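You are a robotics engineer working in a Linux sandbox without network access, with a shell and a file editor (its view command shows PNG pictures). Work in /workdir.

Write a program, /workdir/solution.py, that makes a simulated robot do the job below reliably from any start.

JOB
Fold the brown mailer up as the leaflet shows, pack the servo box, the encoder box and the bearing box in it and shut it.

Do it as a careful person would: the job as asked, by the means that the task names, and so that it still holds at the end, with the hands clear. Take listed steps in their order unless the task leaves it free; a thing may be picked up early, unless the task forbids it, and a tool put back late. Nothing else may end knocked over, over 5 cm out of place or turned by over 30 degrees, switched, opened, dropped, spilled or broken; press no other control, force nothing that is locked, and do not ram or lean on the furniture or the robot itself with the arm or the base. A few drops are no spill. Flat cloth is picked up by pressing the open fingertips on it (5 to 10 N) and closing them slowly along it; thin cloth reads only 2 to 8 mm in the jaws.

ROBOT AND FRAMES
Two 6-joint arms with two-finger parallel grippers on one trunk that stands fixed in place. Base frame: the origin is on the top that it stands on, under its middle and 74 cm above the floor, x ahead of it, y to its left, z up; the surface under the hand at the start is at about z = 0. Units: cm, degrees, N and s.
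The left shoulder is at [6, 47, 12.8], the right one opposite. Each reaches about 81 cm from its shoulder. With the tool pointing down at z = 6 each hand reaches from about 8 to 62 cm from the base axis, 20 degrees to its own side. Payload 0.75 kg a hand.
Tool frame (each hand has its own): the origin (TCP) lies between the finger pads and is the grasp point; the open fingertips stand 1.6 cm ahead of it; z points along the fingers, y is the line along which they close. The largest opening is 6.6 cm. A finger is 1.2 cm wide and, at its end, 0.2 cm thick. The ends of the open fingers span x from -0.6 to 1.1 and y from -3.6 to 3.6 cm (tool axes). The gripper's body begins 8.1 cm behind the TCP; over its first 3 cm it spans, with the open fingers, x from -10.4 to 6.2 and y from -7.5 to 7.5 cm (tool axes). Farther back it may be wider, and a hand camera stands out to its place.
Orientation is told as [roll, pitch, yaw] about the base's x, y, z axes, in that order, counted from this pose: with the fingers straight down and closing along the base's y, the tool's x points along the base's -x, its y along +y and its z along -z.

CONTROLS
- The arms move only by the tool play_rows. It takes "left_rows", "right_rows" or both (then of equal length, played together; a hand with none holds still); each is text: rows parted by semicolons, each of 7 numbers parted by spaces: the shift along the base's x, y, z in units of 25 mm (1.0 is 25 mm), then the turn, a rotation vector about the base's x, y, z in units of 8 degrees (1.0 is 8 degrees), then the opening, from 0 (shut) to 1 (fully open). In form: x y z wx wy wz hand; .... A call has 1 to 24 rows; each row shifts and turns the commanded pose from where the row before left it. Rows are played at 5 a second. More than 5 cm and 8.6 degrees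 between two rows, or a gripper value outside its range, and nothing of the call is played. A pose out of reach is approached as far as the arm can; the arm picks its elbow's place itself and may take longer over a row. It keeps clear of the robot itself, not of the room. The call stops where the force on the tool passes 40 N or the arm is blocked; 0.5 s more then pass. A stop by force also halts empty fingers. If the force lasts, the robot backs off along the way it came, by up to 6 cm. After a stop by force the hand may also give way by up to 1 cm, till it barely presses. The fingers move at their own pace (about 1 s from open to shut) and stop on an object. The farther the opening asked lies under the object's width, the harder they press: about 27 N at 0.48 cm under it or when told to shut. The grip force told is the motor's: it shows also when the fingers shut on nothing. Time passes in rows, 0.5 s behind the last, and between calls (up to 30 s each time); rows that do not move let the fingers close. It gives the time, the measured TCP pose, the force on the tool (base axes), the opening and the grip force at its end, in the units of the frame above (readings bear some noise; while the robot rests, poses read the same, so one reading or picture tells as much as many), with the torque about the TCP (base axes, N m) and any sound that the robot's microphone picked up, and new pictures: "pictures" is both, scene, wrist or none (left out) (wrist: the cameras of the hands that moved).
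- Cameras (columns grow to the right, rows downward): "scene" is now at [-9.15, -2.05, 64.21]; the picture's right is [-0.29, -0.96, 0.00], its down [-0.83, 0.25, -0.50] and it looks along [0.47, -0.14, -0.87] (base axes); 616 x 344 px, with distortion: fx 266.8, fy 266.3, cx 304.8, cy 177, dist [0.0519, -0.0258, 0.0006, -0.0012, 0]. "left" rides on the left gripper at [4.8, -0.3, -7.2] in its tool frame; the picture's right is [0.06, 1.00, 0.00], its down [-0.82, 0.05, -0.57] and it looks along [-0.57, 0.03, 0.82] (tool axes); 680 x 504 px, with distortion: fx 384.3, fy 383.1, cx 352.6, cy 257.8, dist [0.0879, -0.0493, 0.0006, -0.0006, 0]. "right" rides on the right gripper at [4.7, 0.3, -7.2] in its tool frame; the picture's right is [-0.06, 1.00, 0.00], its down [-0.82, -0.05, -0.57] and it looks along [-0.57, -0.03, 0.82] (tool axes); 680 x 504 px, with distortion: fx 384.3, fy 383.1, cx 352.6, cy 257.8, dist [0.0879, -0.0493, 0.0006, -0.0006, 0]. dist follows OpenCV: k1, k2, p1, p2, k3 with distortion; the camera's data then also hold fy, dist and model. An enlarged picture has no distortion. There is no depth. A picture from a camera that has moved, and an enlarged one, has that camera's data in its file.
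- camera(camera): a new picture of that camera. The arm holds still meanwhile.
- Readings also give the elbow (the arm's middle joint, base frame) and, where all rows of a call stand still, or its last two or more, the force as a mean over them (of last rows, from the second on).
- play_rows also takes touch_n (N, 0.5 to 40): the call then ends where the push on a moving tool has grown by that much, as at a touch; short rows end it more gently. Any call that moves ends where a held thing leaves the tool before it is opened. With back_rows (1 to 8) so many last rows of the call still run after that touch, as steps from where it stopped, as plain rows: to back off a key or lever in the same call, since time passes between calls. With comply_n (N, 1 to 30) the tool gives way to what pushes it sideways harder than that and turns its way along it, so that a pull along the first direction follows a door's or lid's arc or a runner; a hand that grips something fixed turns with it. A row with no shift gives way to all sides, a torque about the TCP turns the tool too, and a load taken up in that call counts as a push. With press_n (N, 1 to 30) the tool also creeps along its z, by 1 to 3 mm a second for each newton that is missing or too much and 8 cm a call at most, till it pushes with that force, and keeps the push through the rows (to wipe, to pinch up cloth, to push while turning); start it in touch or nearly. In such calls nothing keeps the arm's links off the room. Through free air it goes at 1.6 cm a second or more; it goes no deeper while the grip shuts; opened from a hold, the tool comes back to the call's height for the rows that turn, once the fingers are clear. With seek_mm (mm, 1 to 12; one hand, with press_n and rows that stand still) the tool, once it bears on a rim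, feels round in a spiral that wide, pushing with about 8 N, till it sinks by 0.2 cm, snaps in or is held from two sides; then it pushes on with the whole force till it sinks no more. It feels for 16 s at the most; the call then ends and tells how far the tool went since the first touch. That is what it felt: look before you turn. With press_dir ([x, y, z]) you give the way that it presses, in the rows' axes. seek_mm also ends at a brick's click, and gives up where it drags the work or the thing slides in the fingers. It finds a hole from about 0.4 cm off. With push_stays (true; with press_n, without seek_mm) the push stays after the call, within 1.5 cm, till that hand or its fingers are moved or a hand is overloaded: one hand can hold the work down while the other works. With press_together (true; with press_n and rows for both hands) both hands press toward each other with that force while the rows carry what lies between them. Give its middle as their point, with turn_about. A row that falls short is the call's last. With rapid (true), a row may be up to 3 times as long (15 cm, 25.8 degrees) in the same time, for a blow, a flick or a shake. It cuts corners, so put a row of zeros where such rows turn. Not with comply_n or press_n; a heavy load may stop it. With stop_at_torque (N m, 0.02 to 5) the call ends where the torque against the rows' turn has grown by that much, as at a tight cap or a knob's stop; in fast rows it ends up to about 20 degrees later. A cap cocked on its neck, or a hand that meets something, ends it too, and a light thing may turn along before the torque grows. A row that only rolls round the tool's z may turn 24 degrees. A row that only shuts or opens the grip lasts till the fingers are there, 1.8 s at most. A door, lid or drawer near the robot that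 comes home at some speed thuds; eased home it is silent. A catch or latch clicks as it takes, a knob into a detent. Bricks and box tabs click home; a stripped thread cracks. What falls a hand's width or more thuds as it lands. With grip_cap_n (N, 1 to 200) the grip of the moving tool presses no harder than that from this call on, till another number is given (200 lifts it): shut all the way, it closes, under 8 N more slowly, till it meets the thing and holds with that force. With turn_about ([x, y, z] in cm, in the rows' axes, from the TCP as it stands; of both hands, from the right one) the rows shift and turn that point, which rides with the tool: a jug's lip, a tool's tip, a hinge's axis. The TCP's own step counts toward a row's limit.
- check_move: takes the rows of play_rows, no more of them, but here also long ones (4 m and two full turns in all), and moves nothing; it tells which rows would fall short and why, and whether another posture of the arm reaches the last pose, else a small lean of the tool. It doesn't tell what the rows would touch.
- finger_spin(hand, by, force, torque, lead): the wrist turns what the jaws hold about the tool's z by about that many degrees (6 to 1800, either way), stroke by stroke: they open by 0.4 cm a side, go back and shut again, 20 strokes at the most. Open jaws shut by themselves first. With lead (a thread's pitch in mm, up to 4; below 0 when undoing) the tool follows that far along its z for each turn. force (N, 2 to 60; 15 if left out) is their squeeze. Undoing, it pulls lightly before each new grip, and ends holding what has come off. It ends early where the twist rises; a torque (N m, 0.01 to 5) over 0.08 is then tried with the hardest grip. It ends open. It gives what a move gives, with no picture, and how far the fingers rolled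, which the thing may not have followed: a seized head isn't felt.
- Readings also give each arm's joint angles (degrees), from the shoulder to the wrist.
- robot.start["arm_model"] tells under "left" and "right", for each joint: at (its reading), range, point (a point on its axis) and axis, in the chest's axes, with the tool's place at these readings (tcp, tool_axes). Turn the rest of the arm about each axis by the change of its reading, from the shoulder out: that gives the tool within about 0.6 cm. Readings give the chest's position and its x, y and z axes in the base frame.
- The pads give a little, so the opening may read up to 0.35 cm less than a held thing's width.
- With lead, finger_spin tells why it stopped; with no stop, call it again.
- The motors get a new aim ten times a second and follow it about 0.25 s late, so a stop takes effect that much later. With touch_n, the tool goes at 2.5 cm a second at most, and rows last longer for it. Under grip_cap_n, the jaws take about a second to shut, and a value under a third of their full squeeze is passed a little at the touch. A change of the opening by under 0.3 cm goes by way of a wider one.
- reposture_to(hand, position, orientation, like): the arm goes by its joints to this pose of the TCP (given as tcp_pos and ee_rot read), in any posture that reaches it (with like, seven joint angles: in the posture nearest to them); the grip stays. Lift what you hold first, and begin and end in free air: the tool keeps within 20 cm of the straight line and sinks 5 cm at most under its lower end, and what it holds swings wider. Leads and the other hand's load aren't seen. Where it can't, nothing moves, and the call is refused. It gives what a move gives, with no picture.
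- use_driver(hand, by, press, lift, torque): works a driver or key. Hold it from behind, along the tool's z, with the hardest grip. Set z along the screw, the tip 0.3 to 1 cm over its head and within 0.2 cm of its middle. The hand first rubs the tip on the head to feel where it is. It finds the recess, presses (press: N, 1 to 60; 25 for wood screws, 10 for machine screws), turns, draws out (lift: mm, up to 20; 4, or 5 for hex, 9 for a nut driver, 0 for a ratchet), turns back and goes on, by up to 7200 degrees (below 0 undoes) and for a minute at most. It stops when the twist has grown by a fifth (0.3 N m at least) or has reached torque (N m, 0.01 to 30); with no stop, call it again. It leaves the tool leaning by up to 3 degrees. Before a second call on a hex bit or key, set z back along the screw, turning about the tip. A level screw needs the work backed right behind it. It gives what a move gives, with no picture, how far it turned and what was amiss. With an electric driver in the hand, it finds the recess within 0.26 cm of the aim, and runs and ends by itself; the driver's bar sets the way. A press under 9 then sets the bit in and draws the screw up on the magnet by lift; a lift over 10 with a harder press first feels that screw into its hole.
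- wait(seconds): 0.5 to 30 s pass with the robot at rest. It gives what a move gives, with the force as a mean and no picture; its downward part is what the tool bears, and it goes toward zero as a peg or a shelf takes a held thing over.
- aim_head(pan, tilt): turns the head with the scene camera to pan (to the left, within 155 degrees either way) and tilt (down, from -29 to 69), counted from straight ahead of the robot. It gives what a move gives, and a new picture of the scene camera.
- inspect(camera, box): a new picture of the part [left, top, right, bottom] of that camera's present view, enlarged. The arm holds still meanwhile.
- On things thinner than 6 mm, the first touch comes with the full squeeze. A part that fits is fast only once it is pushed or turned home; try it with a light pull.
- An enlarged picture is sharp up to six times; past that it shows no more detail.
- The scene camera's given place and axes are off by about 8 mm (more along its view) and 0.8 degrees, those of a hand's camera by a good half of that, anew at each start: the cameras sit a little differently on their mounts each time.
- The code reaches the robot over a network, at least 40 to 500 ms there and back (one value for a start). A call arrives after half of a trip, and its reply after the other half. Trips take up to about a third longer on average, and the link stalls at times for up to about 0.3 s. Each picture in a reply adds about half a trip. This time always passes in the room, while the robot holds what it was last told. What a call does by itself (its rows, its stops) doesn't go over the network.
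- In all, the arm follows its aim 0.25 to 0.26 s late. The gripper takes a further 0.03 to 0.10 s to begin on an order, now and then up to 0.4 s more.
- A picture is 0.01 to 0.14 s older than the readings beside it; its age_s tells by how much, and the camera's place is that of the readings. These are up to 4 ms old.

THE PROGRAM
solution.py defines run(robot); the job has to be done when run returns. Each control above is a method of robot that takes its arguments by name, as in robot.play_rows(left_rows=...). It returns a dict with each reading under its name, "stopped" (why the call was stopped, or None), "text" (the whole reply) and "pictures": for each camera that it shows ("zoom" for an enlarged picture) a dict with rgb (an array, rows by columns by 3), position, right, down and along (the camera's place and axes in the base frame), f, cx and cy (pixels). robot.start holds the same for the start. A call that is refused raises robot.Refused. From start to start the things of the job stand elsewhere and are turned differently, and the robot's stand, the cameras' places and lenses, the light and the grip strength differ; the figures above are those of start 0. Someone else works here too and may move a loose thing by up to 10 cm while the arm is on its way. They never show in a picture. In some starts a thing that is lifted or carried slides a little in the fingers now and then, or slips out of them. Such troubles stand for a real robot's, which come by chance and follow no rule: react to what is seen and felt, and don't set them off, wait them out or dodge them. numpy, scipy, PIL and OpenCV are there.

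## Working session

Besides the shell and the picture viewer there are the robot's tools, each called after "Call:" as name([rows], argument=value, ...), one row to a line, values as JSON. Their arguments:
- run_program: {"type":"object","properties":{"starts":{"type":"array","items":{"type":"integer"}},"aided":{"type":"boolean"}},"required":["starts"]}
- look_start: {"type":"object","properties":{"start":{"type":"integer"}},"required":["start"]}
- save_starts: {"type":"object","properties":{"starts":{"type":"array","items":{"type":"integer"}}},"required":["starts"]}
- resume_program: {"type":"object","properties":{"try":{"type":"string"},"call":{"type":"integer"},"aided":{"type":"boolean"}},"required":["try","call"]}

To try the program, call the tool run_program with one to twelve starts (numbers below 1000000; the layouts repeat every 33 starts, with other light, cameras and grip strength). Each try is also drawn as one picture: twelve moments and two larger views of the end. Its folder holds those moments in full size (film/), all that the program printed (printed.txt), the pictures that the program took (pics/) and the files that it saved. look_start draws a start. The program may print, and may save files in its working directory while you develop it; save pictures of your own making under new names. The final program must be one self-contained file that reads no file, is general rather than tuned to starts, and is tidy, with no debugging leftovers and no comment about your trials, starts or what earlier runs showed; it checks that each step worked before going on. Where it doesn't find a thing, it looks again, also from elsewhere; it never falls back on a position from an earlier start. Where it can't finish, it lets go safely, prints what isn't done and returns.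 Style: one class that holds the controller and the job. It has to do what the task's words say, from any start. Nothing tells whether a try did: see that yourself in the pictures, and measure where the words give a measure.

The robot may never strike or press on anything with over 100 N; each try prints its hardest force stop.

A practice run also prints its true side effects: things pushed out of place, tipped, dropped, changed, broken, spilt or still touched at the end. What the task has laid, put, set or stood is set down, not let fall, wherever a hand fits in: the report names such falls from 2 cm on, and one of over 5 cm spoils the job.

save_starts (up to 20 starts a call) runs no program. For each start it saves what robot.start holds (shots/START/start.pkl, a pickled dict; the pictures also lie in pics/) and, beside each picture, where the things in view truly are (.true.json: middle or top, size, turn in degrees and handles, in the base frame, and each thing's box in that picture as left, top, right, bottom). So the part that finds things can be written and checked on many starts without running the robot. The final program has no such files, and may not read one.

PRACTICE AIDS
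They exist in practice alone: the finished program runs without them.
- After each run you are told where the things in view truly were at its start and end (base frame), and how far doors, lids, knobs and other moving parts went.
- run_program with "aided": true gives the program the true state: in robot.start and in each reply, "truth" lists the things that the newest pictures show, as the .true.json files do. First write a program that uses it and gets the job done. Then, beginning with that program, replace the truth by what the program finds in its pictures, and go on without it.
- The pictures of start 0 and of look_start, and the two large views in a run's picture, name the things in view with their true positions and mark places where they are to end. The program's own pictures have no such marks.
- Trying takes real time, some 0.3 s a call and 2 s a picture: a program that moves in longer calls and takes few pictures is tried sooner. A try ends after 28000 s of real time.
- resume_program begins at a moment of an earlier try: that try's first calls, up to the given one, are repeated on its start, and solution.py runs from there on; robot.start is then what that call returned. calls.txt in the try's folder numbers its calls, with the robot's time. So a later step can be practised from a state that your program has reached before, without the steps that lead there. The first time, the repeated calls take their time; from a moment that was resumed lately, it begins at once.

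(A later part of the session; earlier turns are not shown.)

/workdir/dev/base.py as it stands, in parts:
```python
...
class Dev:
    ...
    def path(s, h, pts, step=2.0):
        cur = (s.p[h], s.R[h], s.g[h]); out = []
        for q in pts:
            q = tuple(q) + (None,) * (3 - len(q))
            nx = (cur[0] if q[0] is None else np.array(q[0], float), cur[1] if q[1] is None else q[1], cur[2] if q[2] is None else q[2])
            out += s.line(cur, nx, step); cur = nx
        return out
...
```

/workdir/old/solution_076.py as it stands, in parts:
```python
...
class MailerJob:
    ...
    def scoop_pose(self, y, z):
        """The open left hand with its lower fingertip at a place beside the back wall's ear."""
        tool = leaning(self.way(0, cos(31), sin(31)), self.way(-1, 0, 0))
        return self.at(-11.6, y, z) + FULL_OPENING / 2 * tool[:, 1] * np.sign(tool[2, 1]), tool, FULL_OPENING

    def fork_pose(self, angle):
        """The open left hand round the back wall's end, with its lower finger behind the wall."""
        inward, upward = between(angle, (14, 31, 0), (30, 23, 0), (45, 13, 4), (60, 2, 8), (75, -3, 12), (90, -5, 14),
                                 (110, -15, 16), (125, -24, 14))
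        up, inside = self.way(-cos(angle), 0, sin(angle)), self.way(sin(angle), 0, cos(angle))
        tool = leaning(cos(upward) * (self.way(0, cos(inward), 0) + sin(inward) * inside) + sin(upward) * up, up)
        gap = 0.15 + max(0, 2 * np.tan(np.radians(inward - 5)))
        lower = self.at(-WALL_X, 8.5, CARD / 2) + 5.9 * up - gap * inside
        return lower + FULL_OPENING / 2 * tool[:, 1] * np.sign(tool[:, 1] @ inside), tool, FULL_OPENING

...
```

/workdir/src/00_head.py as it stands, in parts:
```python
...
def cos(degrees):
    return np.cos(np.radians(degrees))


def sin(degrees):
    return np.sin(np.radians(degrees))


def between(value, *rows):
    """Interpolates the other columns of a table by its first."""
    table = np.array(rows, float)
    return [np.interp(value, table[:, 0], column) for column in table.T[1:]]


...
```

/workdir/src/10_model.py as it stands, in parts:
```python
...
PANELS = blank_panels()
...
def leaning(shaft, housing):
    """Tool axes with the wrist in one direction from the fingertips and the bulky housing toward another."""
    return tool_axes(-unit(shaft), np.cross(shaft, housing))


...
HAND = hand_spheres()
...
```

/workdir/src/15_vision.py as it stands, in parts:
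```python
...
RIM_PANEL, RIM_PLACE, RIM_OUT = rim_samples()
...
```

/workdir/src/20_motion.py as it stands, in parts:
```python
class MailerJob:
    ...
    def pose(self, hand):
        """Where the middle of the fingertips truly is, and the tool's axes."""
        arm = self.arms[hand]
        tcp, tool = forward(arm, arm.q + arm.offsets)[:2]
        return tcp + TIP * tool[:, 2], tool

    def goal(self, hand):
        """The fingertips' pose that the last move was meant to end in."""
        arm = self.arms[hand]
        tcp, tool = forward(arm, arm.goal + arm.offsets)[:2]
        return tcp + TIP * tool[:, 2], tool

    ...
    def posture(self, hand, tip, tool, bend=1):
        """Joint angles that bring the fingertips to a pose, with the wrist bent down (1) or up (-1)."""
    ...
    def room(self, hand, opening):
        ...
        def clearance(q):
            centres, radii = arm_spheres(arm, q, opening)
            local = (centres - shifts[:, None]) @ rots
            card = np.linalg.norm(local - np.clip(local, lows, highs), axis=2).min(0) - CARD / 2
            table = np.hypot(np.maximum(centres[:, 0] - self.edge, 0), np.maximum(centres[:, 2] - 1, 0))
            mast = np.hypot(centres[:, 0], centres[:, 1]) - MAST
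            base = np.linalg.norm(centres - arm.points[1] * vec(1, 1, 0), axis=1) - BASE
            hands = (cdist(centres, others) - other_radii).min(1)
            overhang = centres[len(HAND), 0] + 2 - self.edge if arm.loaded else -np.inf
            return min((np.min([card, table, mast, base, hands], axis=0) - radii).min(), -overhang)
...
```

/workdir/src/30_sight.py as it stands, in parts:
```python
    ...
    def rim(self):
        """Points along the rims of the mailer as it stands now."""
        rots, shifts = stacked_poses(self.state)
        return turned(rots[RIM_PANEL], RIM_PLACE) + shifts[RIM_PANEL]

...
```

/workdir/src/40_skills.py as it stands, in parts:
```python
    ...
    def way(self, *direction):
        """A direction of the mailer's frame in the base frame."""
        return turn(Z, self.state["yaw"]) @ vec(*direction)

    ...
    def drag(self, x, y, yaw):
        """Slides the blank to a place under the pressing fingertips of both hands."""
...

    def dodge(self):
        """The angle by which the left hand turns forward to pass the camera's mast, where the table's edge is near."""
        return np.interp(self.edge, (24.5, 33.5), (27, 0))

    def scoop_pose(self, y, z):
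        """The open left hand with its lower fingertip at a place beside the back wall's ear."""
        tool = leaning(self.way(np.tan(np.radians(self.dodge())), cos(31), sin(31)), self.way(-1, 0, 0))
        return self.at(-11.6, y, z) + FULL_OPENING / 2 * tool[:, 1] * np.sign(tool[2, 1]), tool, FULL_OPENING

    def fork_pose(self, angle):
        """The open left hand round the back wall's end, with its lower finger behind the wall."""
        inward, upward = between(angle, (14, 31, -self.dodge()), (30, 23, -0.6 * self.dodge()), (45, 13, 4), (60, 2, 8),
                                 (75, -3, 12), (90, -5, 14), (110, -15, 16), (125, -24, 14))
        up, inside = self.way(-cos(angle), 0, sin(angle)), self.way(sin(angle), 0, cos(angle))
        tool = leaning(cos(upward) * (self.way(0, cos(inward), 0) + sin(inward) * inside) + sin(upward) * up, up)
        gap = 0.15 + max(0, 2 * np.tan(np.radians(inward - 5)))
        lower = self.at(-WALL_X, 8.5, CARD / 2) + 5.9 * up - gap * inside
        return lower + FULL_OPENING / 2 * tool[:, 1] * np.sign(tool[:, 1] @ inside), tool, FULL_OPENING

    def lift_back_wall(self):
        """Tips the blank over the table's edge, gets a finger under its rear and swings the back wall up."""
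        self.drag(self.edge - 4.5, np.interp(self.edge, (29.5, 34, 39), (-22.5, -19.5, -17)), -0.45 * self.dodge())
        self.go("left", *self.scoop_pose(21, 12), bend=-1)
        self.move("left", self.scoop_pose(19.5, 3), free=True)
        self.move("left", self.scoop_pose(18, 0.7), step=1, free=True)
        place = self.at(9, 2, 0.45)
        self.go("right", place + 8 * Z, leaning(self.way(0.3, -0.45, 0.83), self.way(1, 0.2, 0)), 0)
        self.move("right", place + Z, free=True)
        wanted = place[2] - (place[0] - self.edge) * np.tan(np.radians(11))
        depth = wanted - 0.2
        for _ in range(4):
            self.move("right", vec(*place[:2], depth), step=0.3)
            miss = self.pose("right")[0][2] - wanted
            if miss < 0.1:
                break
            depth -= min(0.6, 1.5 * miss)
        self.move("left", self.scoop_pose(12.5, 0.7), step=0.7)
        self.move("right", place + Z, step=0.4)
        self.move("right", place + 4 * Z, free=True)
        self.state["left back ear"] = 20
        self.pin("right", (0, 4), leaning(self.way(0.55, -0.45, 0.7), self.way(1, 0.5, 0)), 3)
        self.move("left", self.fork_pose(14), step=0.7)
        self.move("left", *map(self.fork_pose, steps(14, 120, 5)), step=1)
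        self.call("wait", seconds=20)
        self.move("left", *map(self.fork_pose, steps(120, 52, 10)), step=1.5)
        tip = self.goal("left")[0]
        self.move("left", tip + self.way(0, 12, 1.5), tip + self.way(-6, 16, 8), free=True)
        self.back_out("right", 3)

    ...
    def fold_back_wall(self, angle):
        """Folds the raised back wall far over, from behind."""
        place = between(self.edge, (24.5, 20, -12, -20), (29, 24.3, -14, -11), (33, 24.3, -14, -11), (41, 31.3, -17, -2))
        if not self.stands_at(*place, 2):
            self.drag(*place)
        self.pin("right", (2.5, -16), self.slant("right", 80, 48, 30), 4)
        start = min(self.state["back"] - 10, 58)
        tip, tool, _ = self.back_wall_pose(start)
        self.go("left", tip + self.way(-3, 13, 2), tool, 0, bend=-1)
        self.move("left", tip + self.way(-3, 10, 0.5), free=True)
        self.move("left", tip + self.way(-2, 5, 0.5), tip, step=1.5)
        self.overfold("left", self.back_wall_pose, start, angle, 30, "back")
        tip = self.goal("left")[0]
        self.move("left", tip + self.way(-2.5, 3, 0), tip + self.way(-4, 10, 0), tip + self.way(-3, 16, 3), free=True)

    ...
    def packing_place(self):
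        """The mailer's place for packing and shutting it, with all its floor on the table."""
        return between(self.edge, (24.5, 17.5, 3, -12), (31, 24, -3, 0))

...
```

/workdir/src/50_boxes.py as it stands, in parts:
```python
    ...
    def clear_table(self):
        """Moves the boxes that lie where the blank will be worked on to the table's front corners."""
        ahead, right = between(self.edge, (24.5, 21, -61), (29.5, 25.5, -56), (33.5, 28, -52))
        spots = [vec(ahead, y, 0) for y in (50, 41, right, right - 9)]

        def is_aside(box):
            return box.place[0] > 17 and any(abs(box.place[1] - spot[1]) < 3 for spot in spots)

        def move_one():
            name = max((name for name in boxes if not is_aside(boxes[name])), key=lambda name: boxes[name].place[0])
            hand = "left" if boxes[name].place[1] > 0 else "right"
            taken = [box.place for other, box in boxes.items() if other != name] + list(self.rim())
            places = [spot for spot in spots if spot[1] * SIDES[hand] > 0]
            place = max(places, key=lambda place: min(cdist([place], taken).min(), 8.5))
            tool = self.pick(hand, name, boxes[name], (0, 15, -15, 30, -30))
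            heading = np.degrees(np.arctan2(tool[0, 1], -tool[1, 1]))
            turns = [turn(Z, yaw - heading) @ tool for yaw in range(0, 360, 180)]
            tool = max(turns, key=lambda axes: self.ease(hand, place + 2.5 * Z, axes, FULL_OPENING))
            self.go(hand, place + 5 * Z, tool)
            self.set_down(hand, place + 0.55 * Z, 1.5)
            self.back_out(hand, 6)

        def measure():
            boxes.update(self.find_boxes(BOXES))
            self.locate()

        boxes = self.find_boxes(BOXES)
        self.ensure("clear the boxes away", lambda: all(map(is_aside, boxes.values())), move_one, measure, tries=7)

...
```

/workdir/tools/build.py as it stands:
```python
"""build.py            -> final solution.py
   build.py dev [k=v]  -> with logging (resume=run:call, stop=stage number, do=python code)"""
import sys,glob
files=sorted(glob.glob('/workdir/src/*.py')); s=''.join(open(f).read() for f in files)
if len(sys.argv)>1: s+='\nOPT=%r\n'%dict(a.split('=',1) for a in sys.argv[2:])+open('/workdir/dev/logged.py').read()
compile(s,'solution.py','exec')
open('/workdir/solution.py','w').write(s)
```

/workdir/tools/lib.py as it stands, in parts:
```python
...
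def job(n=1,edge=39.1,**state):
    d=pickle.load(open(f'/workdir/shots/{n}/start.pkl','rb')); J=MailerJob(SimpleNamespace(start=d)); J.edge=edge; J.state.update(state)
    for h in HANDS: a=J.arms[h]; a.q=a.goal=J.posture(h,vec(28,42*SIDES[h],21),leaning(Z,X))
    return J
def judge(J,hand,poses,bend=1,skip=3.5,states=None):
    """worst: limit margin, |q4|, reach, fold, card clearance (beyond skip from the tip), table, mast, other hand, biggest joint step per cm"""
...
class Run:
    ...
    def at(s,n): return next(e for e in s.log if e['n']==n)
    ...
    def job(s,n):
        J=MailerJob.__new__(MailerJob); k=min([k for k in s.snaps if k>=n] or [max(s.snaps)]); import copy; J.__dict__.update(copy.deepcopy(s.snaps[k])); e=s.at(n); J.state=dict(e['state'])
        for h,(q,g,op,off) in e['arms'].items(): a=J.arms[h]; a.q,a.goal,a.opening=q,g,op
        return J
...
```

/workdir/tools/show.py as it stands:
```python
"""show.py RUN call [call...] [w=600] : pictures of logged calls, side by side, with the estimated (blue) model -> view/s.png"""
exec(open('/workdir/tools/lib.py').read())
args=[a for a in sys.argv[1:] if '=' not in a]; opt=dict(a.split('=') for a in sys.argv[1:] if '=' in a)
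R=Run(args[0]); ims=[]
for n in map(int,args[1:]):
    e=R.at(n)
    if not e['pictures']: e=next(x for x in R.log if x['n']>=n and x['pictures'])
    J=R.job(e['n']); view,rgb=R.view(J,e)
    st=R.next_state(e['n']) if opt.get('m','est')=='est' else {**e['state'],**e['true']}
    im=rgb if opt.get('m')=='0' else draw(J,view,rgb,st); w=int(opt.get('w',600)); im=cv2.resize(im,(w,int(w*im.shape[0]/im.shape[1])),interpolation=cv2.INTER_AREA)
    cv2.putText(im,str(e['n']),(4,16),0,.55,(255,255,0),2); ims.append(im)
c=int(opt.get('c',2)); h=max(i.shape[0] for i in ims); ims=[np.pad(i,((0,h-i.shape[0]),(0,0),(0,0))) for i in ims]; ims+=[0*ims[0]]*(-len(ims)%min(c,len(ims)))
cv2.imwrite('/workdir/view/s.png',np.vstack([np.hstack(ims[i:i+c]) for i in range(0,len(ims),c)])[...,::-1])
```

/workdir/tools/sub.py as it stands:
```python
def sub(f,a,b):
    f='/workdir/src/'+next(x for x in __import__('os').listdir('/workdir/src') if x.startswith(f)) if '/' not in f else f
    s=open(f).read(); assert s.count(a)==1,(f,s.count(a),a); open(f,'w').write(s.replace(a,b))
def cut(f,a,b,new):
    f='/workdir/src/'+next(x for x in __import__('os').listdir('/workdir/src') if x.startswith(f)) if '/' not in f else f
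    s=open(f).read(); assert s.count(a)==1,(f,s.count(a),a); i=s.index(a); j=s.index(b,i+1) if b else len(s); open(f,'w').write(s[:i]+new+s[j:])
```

View /workdir/runs/078_start20/film.png

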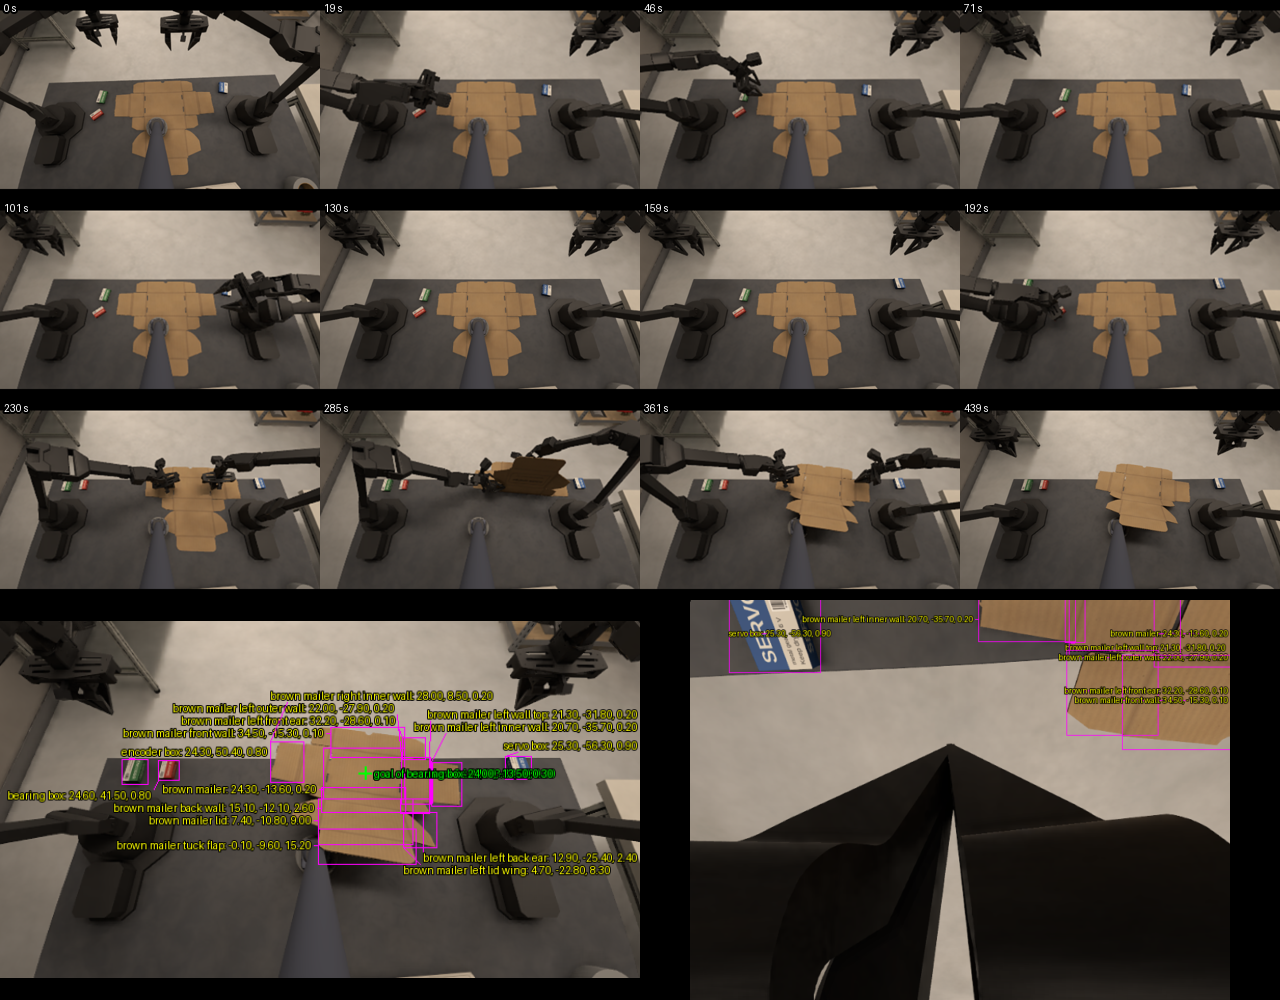

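```bash
cd /workdir && python3 tools/cl.py 078 131 193; python3 tools/show.py 078 148 158 168 171 180 187 m=0 c=3 w=500
```

```text
131 go/lift_back  l[16.6 51.9 19.5] miss[0.1 0.0 -0.4] F[14 -6 2] op6.5  
132 go/lift_back reposture_to  
133 go/lift_back  l[-11.6 19.1 14.9] miss[-0.1 0.1 0.1] F[-6 9 2] op6.5  
134 lift_back/attempt  l[-11.8 17.6 5.6] miss[-0.2 0.1 -0.2] F[-4 4 5] op6.5  
135 lift_back/attempt  l[-11.4 16.0 3.4] miss[0.1 -0.0 -0.2] F[-5 13 4] op6.5  
136 go/lift_back  r[9.0 1.6 8.5] miss[-0.0 -0.1 0.0] F[-11 -5 -1] op0.0  
137 lift_back/attempt  r[9.0 1.7 1.5] miss[0.0 0.0 0.1] F[1 1 6] op0.0  
138 lift_back/attempt  r[8.9 1.6 -0.6] miss[-0.0 0.1 0.2] F[2 -1 9] op0.0 tilt=9 front=-2 back=-3  
139 lift_back/attempt  l[-11.2 11.1 3.3] miss[0.1 0.1 -0.3] F[-5 15 4] op6.5 yaw=-3 LbackE=6 lid=-2  
140 lift_back/attempt  r[8.8 1.6 1.5] miss[-0.0 -0.0 0.1] F[-0 2 -10] op0.0 tilt=3 Router=2 LbackE=7  
141 lift_back/attempt  r[8.9 1.6 4.5] miss[0.0 -0.0 0.0] F[-0 0 -9] op0.0  
142 go/press  r[-0.2 3.8 3.6] miss[-0.1 -0.1 -0.0] F[1 -0 4] op0.0  
143 press/pin  r[-0.3 3.9 2.1] miss[-0.1 -0.0 0.0] F[2 1 6] op0.0  
144 press/pin  r[-0.1 3.9 1.2] miss[-0.0 0.0 0.0] F[2 0 7] op0.0  
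145 press/pin 6 r[-0.2 3.9 0.8] miss[-0.0 0.1 -0.3] F[5 6 0] op0.0 y=-22.6 back=-2 LbackE=13  
146 press/pin 13.0 r[-0.1 4.0 0.3] miss[0.2 0.3 -0.9] F[1 -0 19] op0.0 tilt=0 Router=0 back=1 LbackE=20  
147 press/pin 20.0 r[-0.0 4.1 0.3] miss[0.5 0.8 -0.9] F[6 3 26] op0.0  
148 look/look_at inspect  
149 lift_back/attempt  l[-11.7 7.2 3.0] miss[0.3 0.3 -0.3] F[-6 30 9] op6.6 x=25.1 y=-22.9 back=12 LbackE=26  
150 lift_back/attempt  l[-7.7 8.8 3.3] miss[-2.3 0.2 -3.4] F[-8 4 -25] op6.6 back=37 LbackE=20 lid=-8  
151 lift_back/attempt  l[-3.8 9.7 4.0] miss[-0.7 -0.3 0.2] F[-3 6 -9] op6.6 x=26.4 y=-23.6 yaw=-6 back=93 LbackE=10 lid=-1  
152 lift_back/attempt wait l[-3.7 9.4 4.9] miss[-0.5 -0.6 1.1] F[-0 -2 -6] op6.6 r[-1.6 4.7 0.3] miss[0.8 0.8 -0.9] F[2 -2 28] op0.0  
153 lift_back/attempt  l[-9.8 8.1 6.5] miss[0.1 0.0 -0.1] F[-7 14 6] op6.5 back=50  
154 lift_back/attempt  l[-16.2 23.8 14.7] miss[0.2 -0.0 0.1] F[8 -11 -8] op6.5  
155 back_out/lift_back 1 r[-1.9 4.5 0.3] miss[0.4 0.7 -0.9] F[2 1 6] op0.0  
156 back_out/lift_back  r[-2.1 4.1 1.1] miss[-0.2 -0.5 -0.7] F[0 0 -10] op0.0  
157 back_out/lift_back  r[-0.6 3.1 3.9] miss[-0.3 -0.1 -0.0] F[-1 2 -10] op0.0  
158 look/look_at inspect  
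159 go/press  l[19.4 52.6 43.9] miss[-0.1 0.0 -0.1] F[-1 1 -10] op0.0  
160 go/press reposture_to  
161 go/press  l[-1.4 12.1 5.5] miss[-0.1 0.0 -0.0] F[-8 19 -0] op0.0  
162 press/attempt  l[-1.3 12.1 2.1] miss[0.1 -0.0 0.1] F[1 -5 5] op0.0  
163 press/attempt  l[-1.3 12.1 1.1] miss[0.0 -0.0 -0.0] F[3 -5 6] op0.0  
164 go/press  r[-1.6 -8.9 5.2] miss[0.0 -0.0 -0.2] F[9 8 -2] op0.0  
165 press/attempt  r[-1.6 -9.0 1.8] miss[-0.1 -0.1 -0.1] F[1 0 7] op0.0  
166 press/attempt  r[-1.8 -8.8 0.9] miss[-0.2 0.1 -0.1] F[-1 1 7] op0.0  
167 press/attempt 5 l[-1.2 11.9 0.5] miss[0.3 -0.4 -0.7] F[4 -5 6] op0.0 r[-1.5 -9.0 0.2] miss[0.3 0.1 -0.8] F[0 0 16] op0.0  
168 look/look_at inspect  
169 attempt/drag 5 l[-1.0 12.5 0.4] miss[0.5 -1.8 -0.7] F[6 -16 10] op0.0 r[-2.4 -7.6 0.2] miss[0.4 -0.4 -0.7] F[-1 -10 16] op0.0 x=25.0 y=-16.7 back=41  
170 attempt/drag 5 l[-1.2 12.7 0.4] miss[0.5 -1.7 -0.7] F[7 -16 10] op0.0 r[-2.5 -7.3 0.2] miss[0.4 -0.3 -0.7] F[-1 -14 14] op0.0 y=-15.7 yaw=-8  
171 look/look_at inspect  
172 attempt/drag 5 l[-1.1 12.9 0.4] miss[0.4 -1.7 -0.7] F[7 -17 9] op0.0 r[-2.8 -7.1 0.3] miss[0.5 -0.3 -0.7] F[-1 -11 10] op0.0 x=24.4 y=-13.9  
173 look/look_at inspect  
174 back_out/attempt 1 l[-1.2 13.1 0.4] miss[0.3 -1.4 -0.7] F[-3 -2 7] op0.0  
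175 back_out/attempt  l[-1.2 14.1 0.4] miss[-0.0 1.0 -1.5] F[1 -1 -9] op0.0  
176 back_out/attempt  l[-2.2 15.2 4.8] miss[-0.1 0.6 -0.6] F[10 -13 -6] op0.0  
177 back_out/attempt 1 r[-3.2 -6.8 0.3] miss[0.0 0.3 -0.7] F[-3 -10 7] op0.0 y=-13.6  
178 back_out/attempt  r[-3.2 -6.6 1.3] miss[0.0 0.1 -0.5] F[1 1 -11] op0.0  
179 back_out/attempt  r[-3.4 -7.1 5.7] miss[-0.1 -0.1 -0.1] F[1 2 -10] op0.0 Rwing=-20  
180 look/look_at inspect  
181 go/press  r[2.4 -16.3 4.7] miss[0.0 0.0 -0.0] F[10 4 -3] op0.0  
182 press/pin  r[2.3 -16.4 2.3] miss[-0.1 -0.0 0.1] F[1 1 8] op0.0  
183 press/pin  r[2.3 -16.4 1.4] miss[-0.1 -0.0 0.1] F[2 -2 7] op0.0  
184 press/pin 6 r[2.1 -16.7 1.0] miss[-0.0 0.0 -0.3] F[2 1 6] op0.0  
185 press/pin 11.0 r[2.2 -16.6 0.7] miss[0.3 0.4 -0.6] F[-7 -4 32] op0.0  
186 press/pin 16.0 r[2.2 -16.6 0.7] miss[0.5 0.6 -0.6] F[2 7 23] op0.0  
187 look/look_at inspect  
188 go/fold_back  l[14.4 44.3 19.8] miss[-0.1 -0.2 -0.1] F[14 -5 2] op0.0  
189 go/fold_back reposture_to  
190 go/fold_back  l[-15.5 22.1 4.8] miss[-0.1 -0.0 -0.1] F[5 -6 8] op0.0  
191 fold_back/attempt  l[-15.1 19.4 4.1] miss[0.0 0.0 0.0] F[2 -4 3] op0.0 STOP 
192 back_out/let_go  l[-16.5 24.6 5.0] miss[0.9 -3.2 -0.8] F[-0 -9 -14] op0.0  
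193 back_out/let_go  l[-16.6 24.8 9.9] miss[-0.1 0.2 0.4] F[4 -9 -14] op0.0  
```

View /workdir/view/s.png

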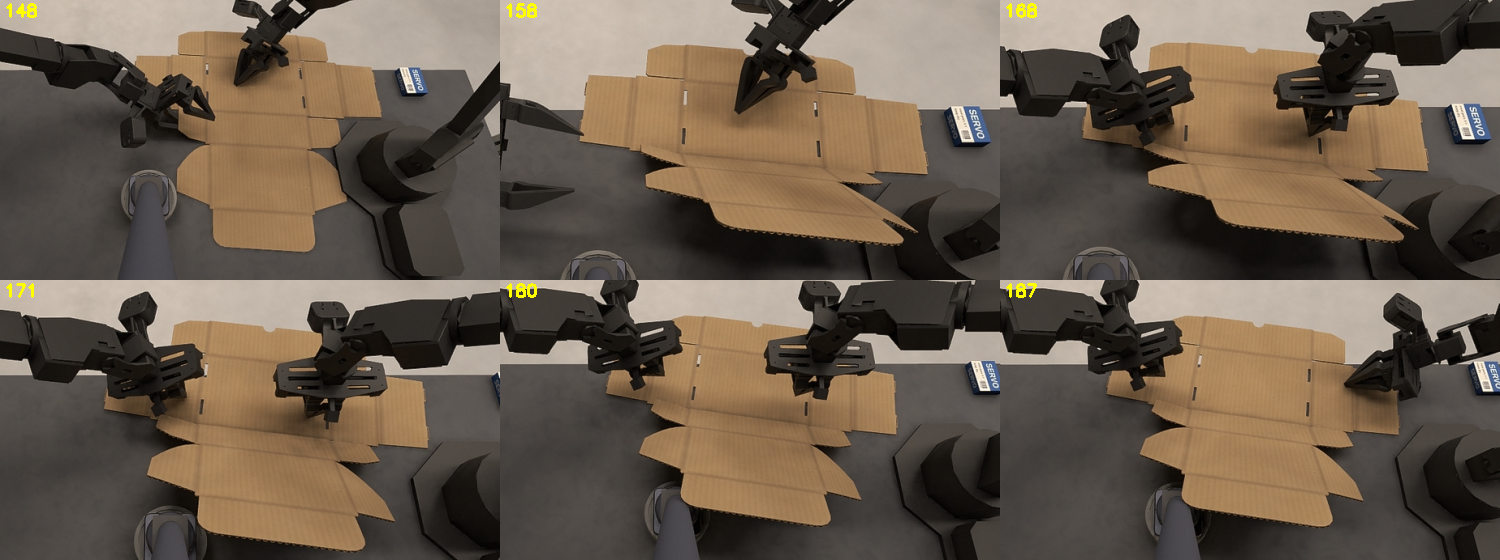

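```bash
cd /workdir && cat > /tmp/lifts.py <<'E'
exec(open('/workdir/tools/lib.py').read())
import os
for d in sorted(glob.glob('/workdir/runs/0[67]*')):
    if not os.path.exists(d+'/log.pkl') or d<'/workdir/runs/064': continue
    R=Run(os.path.basename(d)+'/')
    w=next((e for e in R.log if e['call']=='wait' and 'lift_back_wall' in e['who']),None)
    if not w: continue
    n=w['n']; J=R.job(n); e0=R.at(n-4); T={**e0['state'],**e0['true']}; J.state.update(x=T['x'],y=T['y'],yaw=T['yaw'],**{k:0 for k in PANELS})
    m=b=99
    for back in range(0,70,3):
        J.state['back']=back; r=J.rim(); hi=r[(r[:,2]>2.5)&(r[:,2]<14)]
        if len(hi): m=min(m,np.hypot(hi[:,0],hi[:,1]).min()); b=min(b,np.hypot(hi[:,0]-6,hi[:,1]+47).min())
    if J.edge>37 and m>9: continue
    e=R.at(n-2); a=J.arms['left']; a.q,a.goal=e['arms']['left'][:2]; miss=np.linalg.norm(J.pose('left')[0]-J.goal('left')[0])
    later=[x for x in R.log if n<x['n']<n+110]; L=later[-1]['true']
    print(os.path.basename(d),'edge %.1f'%J.edge,'(%.1f %.1f %.0f)'%(T['x'],T['y'],T['yaw']),'mast %.1f base %.1f'%(m,b),'miss %.1f F %.0f'%(miss,e['left_force'][2]),'mid back %.0f lid %.0f'%(e['true']['back'],e['true']['lid']),'held %.0f rest %.0f'%(w['true']['back'],R.at(n+3)['true']['back']),'slid %.1f'%(w['true']['x']-T['x']),'later lid %.0f Lw %.0f Rw %.0f'%(L['lid'],L['left wing'],L['right wing']),flush=True)
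E
python3 /tmp/lifts.py
```

```text
064_start18 edge 34.0 (29.8 -19.9 2) mast 7.2 base 10.2 miss 1.5 F -16 mid back 61 lid -2 held 107 rest 52 slid 0.7 later lid -1 Lw -0 Rw -5
064_start4 edge 34.0 (29.7 -19.9 -1) mast 7.0 base 11.4 miss 1.3 F -14 mid back 64 lid -0 held 107 rest 53 slid 0.6 later lid 1 Lw 0 Rw 1
064_start6 edge 39.1 (34.3 -17.6 0) mast 8.8 base 14.1 miss 0.7 F -15 mid back 69 lid -1 held 107 rest 53 slid 0.4 later lid 1 Lw -0 Rw 0
064_start7 edge 34.0 (29.6 -20.1 1) mast 7.1 base 10.4 miss 1.3 F -13 mid back 65 lid -6 held 108 rest 54 slid 0.8 later lid -4 Lw -0 Rw -6
065_start40 edge 34.1 (29.5 -20.2 1) mast 7.1 base 10.3 miss 1.1 F -13 mid back 64 lid -3 held 107 rest 54 slid 0.8 later lid -1 Lw -1 Rw -9
065_start42 edge 38.6 (35.1 -17.0 0) mast 8.5 base 15.0 miss 1.0 F -13 mid back 67 lid -1 held 107 rest 53 slid 0.6 later lid 1 Lw -0 Rw 0
065_start43 edge 34.0 (29.0 -20.3 -1) mast 6.6 base 11.0 miss 1.2 F -15 mid back 65 lid -4 held 108 rest 55 slid 0.5 later lid -2 Lw -1 Rw -7
065_start44 edge 33.6 (29.4 -19.8 1) mast 6.8 base 10.7 miss 1.2 F -14 mid back 66 lid -2 held 108 rest 53 slid 0.6 later lid -2 Lw 0 Rw -5
065_start52 edge 39.0 (34.7 -17.3 0) mast 8.6 base 14.5 miss 1.0 F -14 mid back 65 lid -1 held 106 rest 53 slid 0.6 later lid 1 Lw -0 Rw 0
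069_start70 edge 34.0 (29.8 -20.6 0) mast 7.5 base 10.3 miss 1.2 F -14 mid back 61 lid -3 held 105 rest 51 slid 0.8 later lid -0 Lw -1 Rw -10
069_start84 edge 34.0 (29.6 -20.2 1) mast 7.2 base 10.3 miss 1.5 F -15 mid back 62 lid -5 held 106 rest 51 slid 0.8 later lid -3 Lw 0 Rw -9
070_start68 edge 38.5 (34.9 -17.4 0) mast 8.8 base 14.5 miss 1.0 F -13 mid back 65 lid -1 held 106 rest 52 slid 0.7 later lid 1 Lw 0 Rw 0
070_start70 edge 34.1 (29.7 -20.3 -1) mast 7.2 base 11.0 miss 1.2 F -14 mid back 62 lid -2 held 106 rest 52 slid 0.8 later lid 1 Lw 0 Rw -7
070_start84 edge 34.0 (29.6 -20.2 0) mast 7.1 base 10.7 miss 1.4 F -15 mid back 64 lid -4 held 108 rest 53 slid 0.8 later lid -2 Lw 0 Rw -8
075_start106 edge 33.9 (29.4 -20.3 1) mast 7.1 base 10.2 miss 1.5 F -13 mid back 61 lid -6 held 108 rest 52 slid 0.9 later lid -4 Lw -1 Rw -8
075_start108 edge 37.9 (34.4 -17.5 0) mast 8.7 base 14.2 miss 0.9 F -14 mid back 66 lid -1 held 105 rest 52 slid 0.4 later lid 0 Lw 0 Rw 0
075_start109 edge 34.0 (29.0 -20.5 0) mast 6.9 base 10.4 miss 1.0 F -15 mid back 66 lid -8 held 107 rest 54 slid 0.8 later lid -6 Lw -0 Rw -11
075_start68 edge 38.5 (34.9 -17.4 0) mast 8.8 base 14.5 miss 1.0 F -14 mid back 65 lid -1 held 107 rest 53 slid 0.6 later lid 1 Lw 0 Rw 0
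075_start70 edge 34.1 (29.7 -20.6 -1) mast 7.4 base 10.7 miss 1.4 F -12 mid back 60 lid -4 held 104 rest 53 slid 1.0 later lid -1 Lw -0 Rw -9
078_start20 edge 29.0 (24.8 -22.8 -3) mast 5.9 base 9.1 miss 4.1 F -25 mid back 37 lid -8 held 94 rest 50 slid 1.6 later lid -2 Lw 0 Rw -20
```

```bash
cd /workdir
cat > /tmp/scan2.py <<'E'
exec(open('/workdir/tools/lib.py').read())
def metrics(edge,x,y,yaw,u):
    J=job(4,edge,x=x,y=y,yaw=yaw); J.dodge=lambda:u
    pin=(J.at(0,4,.6),leaning(J.way(0.55,-0.45,0.7),J.way(1,0.5,0)),0); a=J.arms['right']; a.q=a.goal=J.posture('right',*pin[:2]); a.opening=0
    A=list(range(14,121,5))
    P=[J.scoop_pose(*p) for p in((21,12),(19.5,3),(18,.7),(15,.7),(12.5,.7))]+[J.fork_pose(a) for a in A]; S=[{}]*5+[dict(back=a) for a in A]
    j=judge(J,'left',P,-1,states=S); m=b=e=99; ear=RIM_PANEL==list(PANELS).index('right back ear')
    for back in range(0,70,3):
        J.state['back']=back; r=J.rim(); ok=(r[:,2]>2.5)&(r[:,2]<14); hi=r[ok&~ear]
        if len(hi): m=min(m,np.hypot(hi[:,0],hi[:,1]).min()); b=min(b,np.hypot(hi[:,0]-6,hi[:,1]+47).min())
        hi=r[ok&ear]
        if len(hi): e=min(e,np.hypot(hi[:,0]-6,hi[:,1]+47).min())
    J.state['back']=0
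    print((edge,round(x,1),y,yaw,u),'hand-mast %.1f card-mast %.1f wing-base %.1f ear-base %.1f | ear behind edge %.1f press beyond %.1f pin behind %.1f | q4 %.0f lim %.0f fold %.0f reach %.0f'%(j['mast'],m,b,e,edge-J.at(-11.6,16.75,0)[0],J.at(9,2,0)[0]-edge,edge-J.at(0,4,0)[0],j['q4'],j['lim'],j['fold'],j['reach']),flush=True)
for c in [(39,34.5,-17.4,0,0),(34,29.5,-20.2,0,0),(34,29.5,-19.2,0,6),(34,29.5,-19.5,-3,0),(34,29.5,-19.8,-3,0),(34,29.5,-19.8,-4,0),(34,29.5,-20,-5,0),(33.5,29,-20.2,-5,0),(29.2,24.8,-22.8,-3,12)]: metrics(*c)
for x in (25,25.7):
  for yaw in (-10,-13,-16):
    for y in (-22.3,-23,-23.7): metrics(29.2,x,y,yaw,5)
E
python3 /tmp/scan2.py
```

```text
(39, 34.5, -17.4, 0, 0) hand-mast 11.7 card-mast 8.7 wing-base 14.4 ear-base 21.3 | ear behind edge 16.1 press beyond 4.5 pin behind 4.5 | q4 26 lim 34 fold 125 reach 44
(34, 29.5, -20.2, 0, 0) hand-mast 6.2 card-mast 7.0 wing-base 10.7 ear-base 15.7 | ear behind edge 16.1 press beyond 4.5 pin behind 4.5 | q4 19 lim 34 fold 124 reach 44
(34, 29.5, -19.2, 0, 6) hand-mast 8.0 card-mast 6.4 wing-base 11.7 ear-base 16.4 | ear behind edge 16.1 press beyond 4.5 pin behind 4.5 | q4 27 lim 34 fold 124 reach 44
(34, 29.5, -19.5, -3, 0) hand-mast 7.8 card-mast 6.7 wing-base 12.6 ear-base 16.0 | ear behind edge 15.2 press beyond 4.6 pin behind 4.3 | q4 24 lim 34 fold 125 reach 44
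(34, 29.5, -19.8, -3, 0) hand-mast 7.7 card-mast 6.9 wing-base 12.3 ear-base 15.8 | ear behind edge 15.2 press beyond 4.6 pin behind 4.3 | q4 24 lim 34 fold 125 reach 44
(34, 29.5, -19.8, -4, 0) hand-mast 8.2 card-mast 7.0 wing-base 12.7 ear-base 15.8 | ear behind edge 14.9 press beyond 4.6 pin behind 4.2 | q4 25 lim 34 fold 124 reach 44
(34, 29.5, -20, -5, 0) hand-mast 8.6 card-mast 7.2 wing-base 12.8 ear-base 15.6 | ear behind edge 14.6 press beyond 4.6 pin behind 4.2 | q4 26 lim 33 fold 124 reach 44
(33.5, 29, -20.2, -5, 0) hand-mast 8.1 card-mast 6.8 wing-base 12.6 ear-base 15.2 | ear behind edge 14.6 press beyond 4.6 pin behind 4.2 | q4 26 lim 33 fold 124 reach 44
(29.2, 24.8, -22.8, -3, 12) hand-mast 5.5 card-mast 5.9 wing-base 9.1 ear-base 10.5 | ear behind edge 15.1 press beyond 4.7 pin behind 4.2 | q4 25 lim 30 fold 117 reach 47
(29.2, 25, -22.3, -10, 5) hand-mast 7.4 card-mast 4.8 wing-base 11.5 ear-base 11.4 | ear behind edge 12.7 press beyond 5.0 pin behind 3.5 | q4 30 lim 31 fold 119 reach 46
(29.2, 25, -23, -10, 5) hand-mast 7.2 card-mast 5.2 wing-base 10.8 ear-base 10.8 | ear behind edge 12.7 press beyond 5.0 pin behind 3.5 | q4 29 lim 30 fold 117 reach 47
(29.2, 25, -23.7, -10, 5) hand-mast 7.1 card-mast 5.7 wing-base 10.1 ear-base 10.2 | ear behind edge 12.7 press beyond 5.0 pin behind 3.5 | q4 28 lim 29 fold 116 reach 47
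(29.2, 25, -22.3, -13, 5) hand-mast 8.9 card-mast 5.1 wing-base 12.2 ear-base 11.7 | ear behind edge 11.7 press beyond 5.0 pin behind 3.3 | q4 32 lim 30 fold 117 reach 46
(29.2, 25, -23, -13, 5) hand-mast 8.7 card-mast 5.5 wing-base 11.6 ear-base 11.1 | ear behind edge 11.7 press beyond 5.0 pin behind 3.3 | q4 32 lim 29 fold 115 reach 47
(29.2, 25, -23.7, -13, 5) hand-mast 8.5 card-mast 5.9 wing-base 10.9 ear-base 10.5 | ear behind edge 11.7 press beyond 5.0 pin behind 3.3 | q4 31 lim 28 fold 114 reach 48
(29.2, 25, -22.3, -16, 5) hand-mast 10.0 card-mast 5.3 wing-base 12.9 ear-base 12.2 | ear behind edge 10.7 press beyond 5.0 pin behind 3.1 | q4 35 lim 29 fold 114 reach 47
(29.2, 25, -23, -16, 5) hand-mast 10.0 card-mast 5.8 wing-base 12.2 ear-base 11.6 | ear behind edge 10.7 press beyond 5.0 pin behind 3.1 | q4 34 lim 28 fold 113 reach 48
(29.2, 25, -23.7, -16, 5) hand-mast 10.1 card-mast 6.2 wing-base 11.5 ear-base 10.9 | ear behind edge 10.7 press beyond 5.0 pin behind 3.1 | q4 33 lim 27 fold 112 reach 48
(29.2, 25.7, -22.3, -10, 5) hand-mast 8.1 card-mast 5.4 wing-base 11.6 ear-base 11.7 | ear behind edge 12.0 press beyond 5.7 pin behind 2.8 | q4 30 lim 30 fold 118 reach 46
(29.2, 25.7, -23, -10, 5) hand-mast 7.9 card-mast 5.8 wing-base 11.0 ear-base 11.1 | ear behind edge 12.0 press beyond 5.7 pin behind 2.8 | q4 29 lim 30 fold 116 reach 47
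(29.2, 25.7, -23.7, -10, 5) hand-mast 7.7 card-mast 6.2 wing-base 10.3 ear-base 10.5 | ear behind edge 12.0 press beyond 5.7 pin behind 2.8 | q4 29 lim 29 fold 115 reach 48
(29.2, 25.7, -22.3, -13, 5) hand-mast 9.6 card-mast 5.7 wing-base 12.4 ear-base 12.0 | ear behind edge 11.0 press beyond 5.7 pin behind 2.6 | q4 32 lim 30 fold 116 reach 47
(29.2, 25.7, -23, -13, 5) hand-mast 9.4 card-mast 6.1 wing-base 11.7 ear-base 11.4 | ear behind edge 11.0 press beyond 5.7 pin behind 2.6 | q4 32 lim 29 fold 115 reach 47
(29.2, 25.7, -23.7, -13, 5) hand-mast 9.2 card-mast 6.5 wing-base 11.0 ear-base 10.8 | ear behind edge 11.0 press beyond 5.7 pin behind 2.6 | q4 31 lim 28 fold 113 reach 48
(29.2, 25.7, -22.3, -16, 5) hand-mast 10.7 card-mast 5.1 wing-base 13.1 ear-base 12.5 | ear behind edge 10.0 press beyond 5.7 pin behind 2.4 | q4 35 lim 28 fold 114 reach 47
(29.2, 25.7, -23, -16, 5) hand-mast 10.7 card-mast 5.8 wing-base 12.4 ear-base 11.8 | ear behind edge 10.0 press beyond 5.7 pin behind 2.4 | q4 34 lim 28 fold 112 reach 48
(29.2, 25.7, -23.7, -16, 5) hand-mast 10.7 card-mast 6.5 wing-base 11.7 ear-base 11.2 | ear behind edge 10.0 press beyond 5.7 pin behind 2.4 | q4 34 lim 27 fold 111 reach 48
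```

```bash
cd /workdir && cat > /tmp/e4.py <<'E'
exec(open('/workdir/tools/sub.py').read())
cut('40','    def dodge(self)','    def scoop_pose','')
sub('40','self.way(np.tan(np.radians(self.dodge())), cos(31), sin(31))','self.way(0, cos(31), sin(31))')
sub('40','''        inward, upward = between(angle, (14, 31, -self.dodge()), (30, 23, -0.6 * self.dodge()), (45, 13, 4), (60, 2, 8),
                                 (75, -3, 12), (90, -5, 14), (110, -15, 16), (125, -24, 14))
''','''        inward, upward = between(angle, (14, 31, 0), (30, 23, 0), (45, 13, 4), (60, 2, 8), (75, -3, 12), (90, -5, 14),
                                 (110, -15, 16), (125, -24, 14))
''')
sub('40','''        """Tips the blank over the table's edge, gets a finger under its rear and swings the back wall up."""
        self.drag(self.edge - 4.5, np.interp(self.edge, (29.5, 34, 39), (-22.5, -19.5, -17)), -0.45 * self.dodge())
''','''        """Tips the blank over the table's edge, gets a finger under its rear and swings the back wall up.

        The lid has to rise between the camera's mast and the right arm's base, so near them it lies aslant.
        """
        behind, y, yaw = between(self.edge, (29, 3.8, -22.8, -14), (33.5, 4.5, -19.3, -4), (38, 4.5, -17, 0))
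        self.drag(self.edge - behind, y, yaw)
''')
sub('40','''        place = between(self.edge, (24.5, 20, -12, -20), (29, 24.3, -14, -11), (33, 24.3, -14, -11), (41, 31.3, -17, -2))
''','''        place = between(self.edge, (33, 24.3, -14, -11), (41, 31.3, -17, -2))
''')
sub('40','tip + self.way(-3, 13, 2), tool, 0, bend=-1)','tip + self.way(-3, 10.5, 2), tool, 0, bend=-1)')
sub('40','tip + self.way(-3, 16, 3), free=True)','tip + self.way(-3, 13, 3), free=True)')
sub('40','between(self.edge, (24.5, 17.5, 3, -12), (31, 24, -3, 0))','between(self.edge, (29, 22, -1, -4), (31, 24, -3, 0))')
sub('50','between(self.edge, (24.5, 21, -61), (29.5, 25.5, -56), (33.5, 28, -52))','between(self.edge, (29, 25.5, -56), (33.5, 28, -52))')
E
python3 /tmp/e4.py; python3 tools/dry.py 18 21 1 & EDGE=29 V=1 python3 tools/dry.py 20 > /tmp/d20.txt; wait; grep -v "^      " /tmp/d20.txt; grep "fold_back_wall\|lower_lid\|lift_back" /tmp/d20.txt
```

```text
   18 draw_out
   18 left ['stow', 'w'] reach 57 [63. 40. 56. 17. 87. 61.]
The mailer is folded, packed and shut.
18 calls 445 pics 89 sum 926492.677 18s
The mailer is folded, packed and shut.
21 calls 434 pics 88 sum 901711.391 17s
The mailer is folded, packed and shut.
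1 calls 431 pics 86 sum 914369.434 17s
   20 TROUBLE clear the boxes away the left hand finds no free way ['move_one', 'go', 'route']
Trying to clear the boxes away: the left hand finds no free way.
   20 TROUBLE clear the boxes away the left hand finds no free way ['move_one', 'go', 'route']
Trying to clear the boxes away: the left hand finds no free way.
   20 TROUBLE clear the boxes away the left hand finds no free way ['move_one', 'go', 'route']
Trying to clear the boxes away: the left hand finds no free way.
   20 TROUBLE clear the boxes away the left hand finds no free way ['move_one', 'go', 'route']
Trying to clear the boxes away: the left hand finds no free way.
   20 TROUBLE clear the boxes away the left hand finds no free way ['move_one', 'go', 'route']
Trying to clear the boxes away: the left hand finds no free way.
   20 TROUBLE clear the boxes away the left hand finds no free way ['move_one', 'go', 'route']
Trying to clear the boxes away: the left hand finds no free way.
Stopped, could not clear the boxes away. Not done: making room on the table, raising the front and back wall, folding the ears, locking the side walls, folding the lid's flaps, packing the boxes, shutting the lid.
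20 calls 90 pics 29 sum 98096.321 7s
```

```bash
cd /workdir && python3 - <<'E'
exec(open('/workdir/tools/sub.py').read())
sub('20','centres[len(HAND), 0] + 2 - self.edge','centres[len(HAND), 0] + 1 - self.edge')
sub('50','(29, 25.5, -56)','(29, 25, -56)')
E
(for e in 28.5 29.5; do EDGE=$e python3 tools/dry.py 20; done) & EDGE=29 V=1 python3 tools/dry.py 20 > /tmp/d20.txt;  EDGE=29 python3 tools/dry.py 4 10 11; wait; grep -v "^      " /tmp/d20.txt; grep "fold_back_wall\|lower_lid\|lift_back" /tmp/d20.txt
```

```text
   20 left ['fold_ear', 'fold'] jump [ 67.   0. 149. 132.  25. -61.]
   20 right ['fold_ear', 'fold'] jump [ 67.   0. 149. 132.  25. -61.]
The mailer is folded, packed and shut.
20 calls 438 pics 88 sum 939158.399 17s
   20 left ['fold_ear', 'fold'] jump [ 64.   0. 149. 127.  26. -58.]
   20 right ['fold_ear', 'fold'] jump [ 64.   0. 149. 127.  26. -58.]
   20 left ['stow', 'w'] reach 57 [63. 35. 66. 10. 93. 61.]
The mailer is folded, packed and shut.
20 calls 439 pics 88 sum 944671.140 17s
   4 draw_out
   4 left ['fold_ear', 'fold'] jump [ 66.   0. 149. 130.  25. -59.]
   4 right ['fold_ear', 'fold'] jump [ 66.   0. 149. 130.  25. -59.]
The mailer is folded, packed and shut.
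4 calls 449 pics 89 sum 964404.833 17s
   10 draw_out
The mailer is folded, packed and shut.
10 calls 446 pics 89 sum 935964.635 15s
   11 draw_out
The mailer is folded, packed and shut.
11 calls 450 pics 89 sum 989217.764 15s
   20 left ['fold_ear', 'fold'] jump [ 66.   0. 149. 130.  25. -60.]
   20 right ['fold_ear', 'fold'] jump [ 66.   0. 149. 130.  25. -60.]
The mailer is folded, packed and shut.
20 calls 438 pics 88 sum 937313.544 18s
      left ['go', 'lift_back_wall'] 15 [ 25. -10. 115.   0.  35.   0.]
      left ['go', 'lift_back_wall'] 21 [  61.    7.  116. -100.  -37.  -14.]
      left ['lift_back_wall', 'w'] 4 [ 62.  20. 118. -78. -36. -40.]
      left ['lift_back_wall', 'w'] 3 [ 64.  24. 116. -73. -35. -45.]
      right ['go', 'lift_back_wall'] 7 [ 22.   6. 115.  38.  63.   2.]
      right ['lift_back_wall', 'w'] 3 [ 22.  15. 120.  43.  53.  -8.]
      right ['lift_back_wall', 'w'] 8 [ 22.  18. 120.  45.  51. -11.]
      left ['lift_back_wall', 'w'] 8 [ 69.  30. 105. -75. -31. -37.]
      right ['lift_back_wall', 'w'] 6 [ 22.  15. 120.  43.  53.  -8.]
      right ['lift_back_wall', 'w'] 2 [ 22.  11. 118.  40.  58.  -3.]
      left ['lift_back_wall', 'w'] 6 [ 69.  37.  92. -88. -36. -11.]
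      left ['lift_back_wall', 'w'] 42 [ 62.  39.  93. -64. -32.  77.]
      left ['lift_back_wall', 'w'] 21 [ 64.  40.  97. -58. -52.  -2.]
      left ['lift_back_wall', 'w'] 9 [ 52.   8. 134. -67. -61.  -3.]
      right ['back_out', 'lift_back_wall'] 6 [ 27.  16. 126.  53.  61. -29.]
      right ['back_out', 'lift_back_wall'] 3 [ 27.  13. 126.  52.  63. -26.]
      right ['back_out', 'lift_back_wall'] 2 [ 24.  11. 124.  49.  68. -24.]
      left ['go', 'fold_back_wall'] 12 [ 25. -10. 115.   0.  35.   0.]
      left ['go', 'fold_back_wall'] 18 [ 70.  15. 155. -17. -69.  -8.]
      left ['fold_back_wall', 'w'] 1 [ 71.  20. 154. -16. -72. -10.]
      left ['fold_back_wall', 'w'] 8 [ 76.  27. 132. -12. -58.  -7.]
      left ['overfold', 'fold_back_wall'] 23 [ 79.  32.  98.  76. -17. -64.]
      left ['overfold', 'fold_back_wall'] 1 [ 79.  32.  97.  75. -17. -63.]
      left ['overfold', 'fold_back_wall'] 18 [ 76.  26. 131.  -5. -59. -20.]
      left ['fold_back_wall', 'w'] 7 [ 67.   8. 158. -14. -68. -18.]
      left ['go', 'lower_lid'] 51 [  99.   -4.  155. -128.   43. -110.]
      left ['lower_lid', 'w'] 6 [  93.   18.  131. -133.   39. -110.]
      left ['lower_lid', 'w'] 4 [  90.   18.  131. -136.   38. -109.]
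      right ['go', 'lower_lid'] 17 [77. 15. 60.  2. 91. -8.]
      right ['lower_lid', 'w'] 1 [77. 13. 67.  2. 86. -9.]
      right ['lower_lid', 'w'] 17 [ 71.  15.  77.   4.  75. -16.]
      right ['lower_lid', 'w'] 10 [ 66.  18.  81.   5.  68. -21.]
      right ['lower_lid', 'w'] 5 [ 59.  24.  77.  23.  76. -30.]
      right ['lower_lid', 'w'] 3 [ 56.  27.  75.  29.  79. -33.]
      right ['lower_lid', 'w'] 4 [ 53.  32.  73.  35.  83. -36.]
      right ['lower_lid', 'w'] 8 [ 62.  22.  83.   8.  63. -26.]
      right ['lower_lid', 'w'] 5 [ 67.  21.  90.  -6.  53. -17.]
      right ['lower_lid', 'w'] 10 [ 67.  19.  87.  -6.  58. -18.]
      right ['back_out', 'lower_lid'] 4 [ 68.  13.  84.  -5.  67. -18.]
      left ['lower_lid', 'w'] 6 [  99.   -4.  155. -128.   43. -110.]
```

```bash
cd /workdir && python3 tools/build.py dev tries=2 resume=078:109 && sed -n 108,110p runs/078_start20/calls.txt
```

```text
108 203.9 s inspect
109 204.8 s inspect
110 208.5 s play_rows
```

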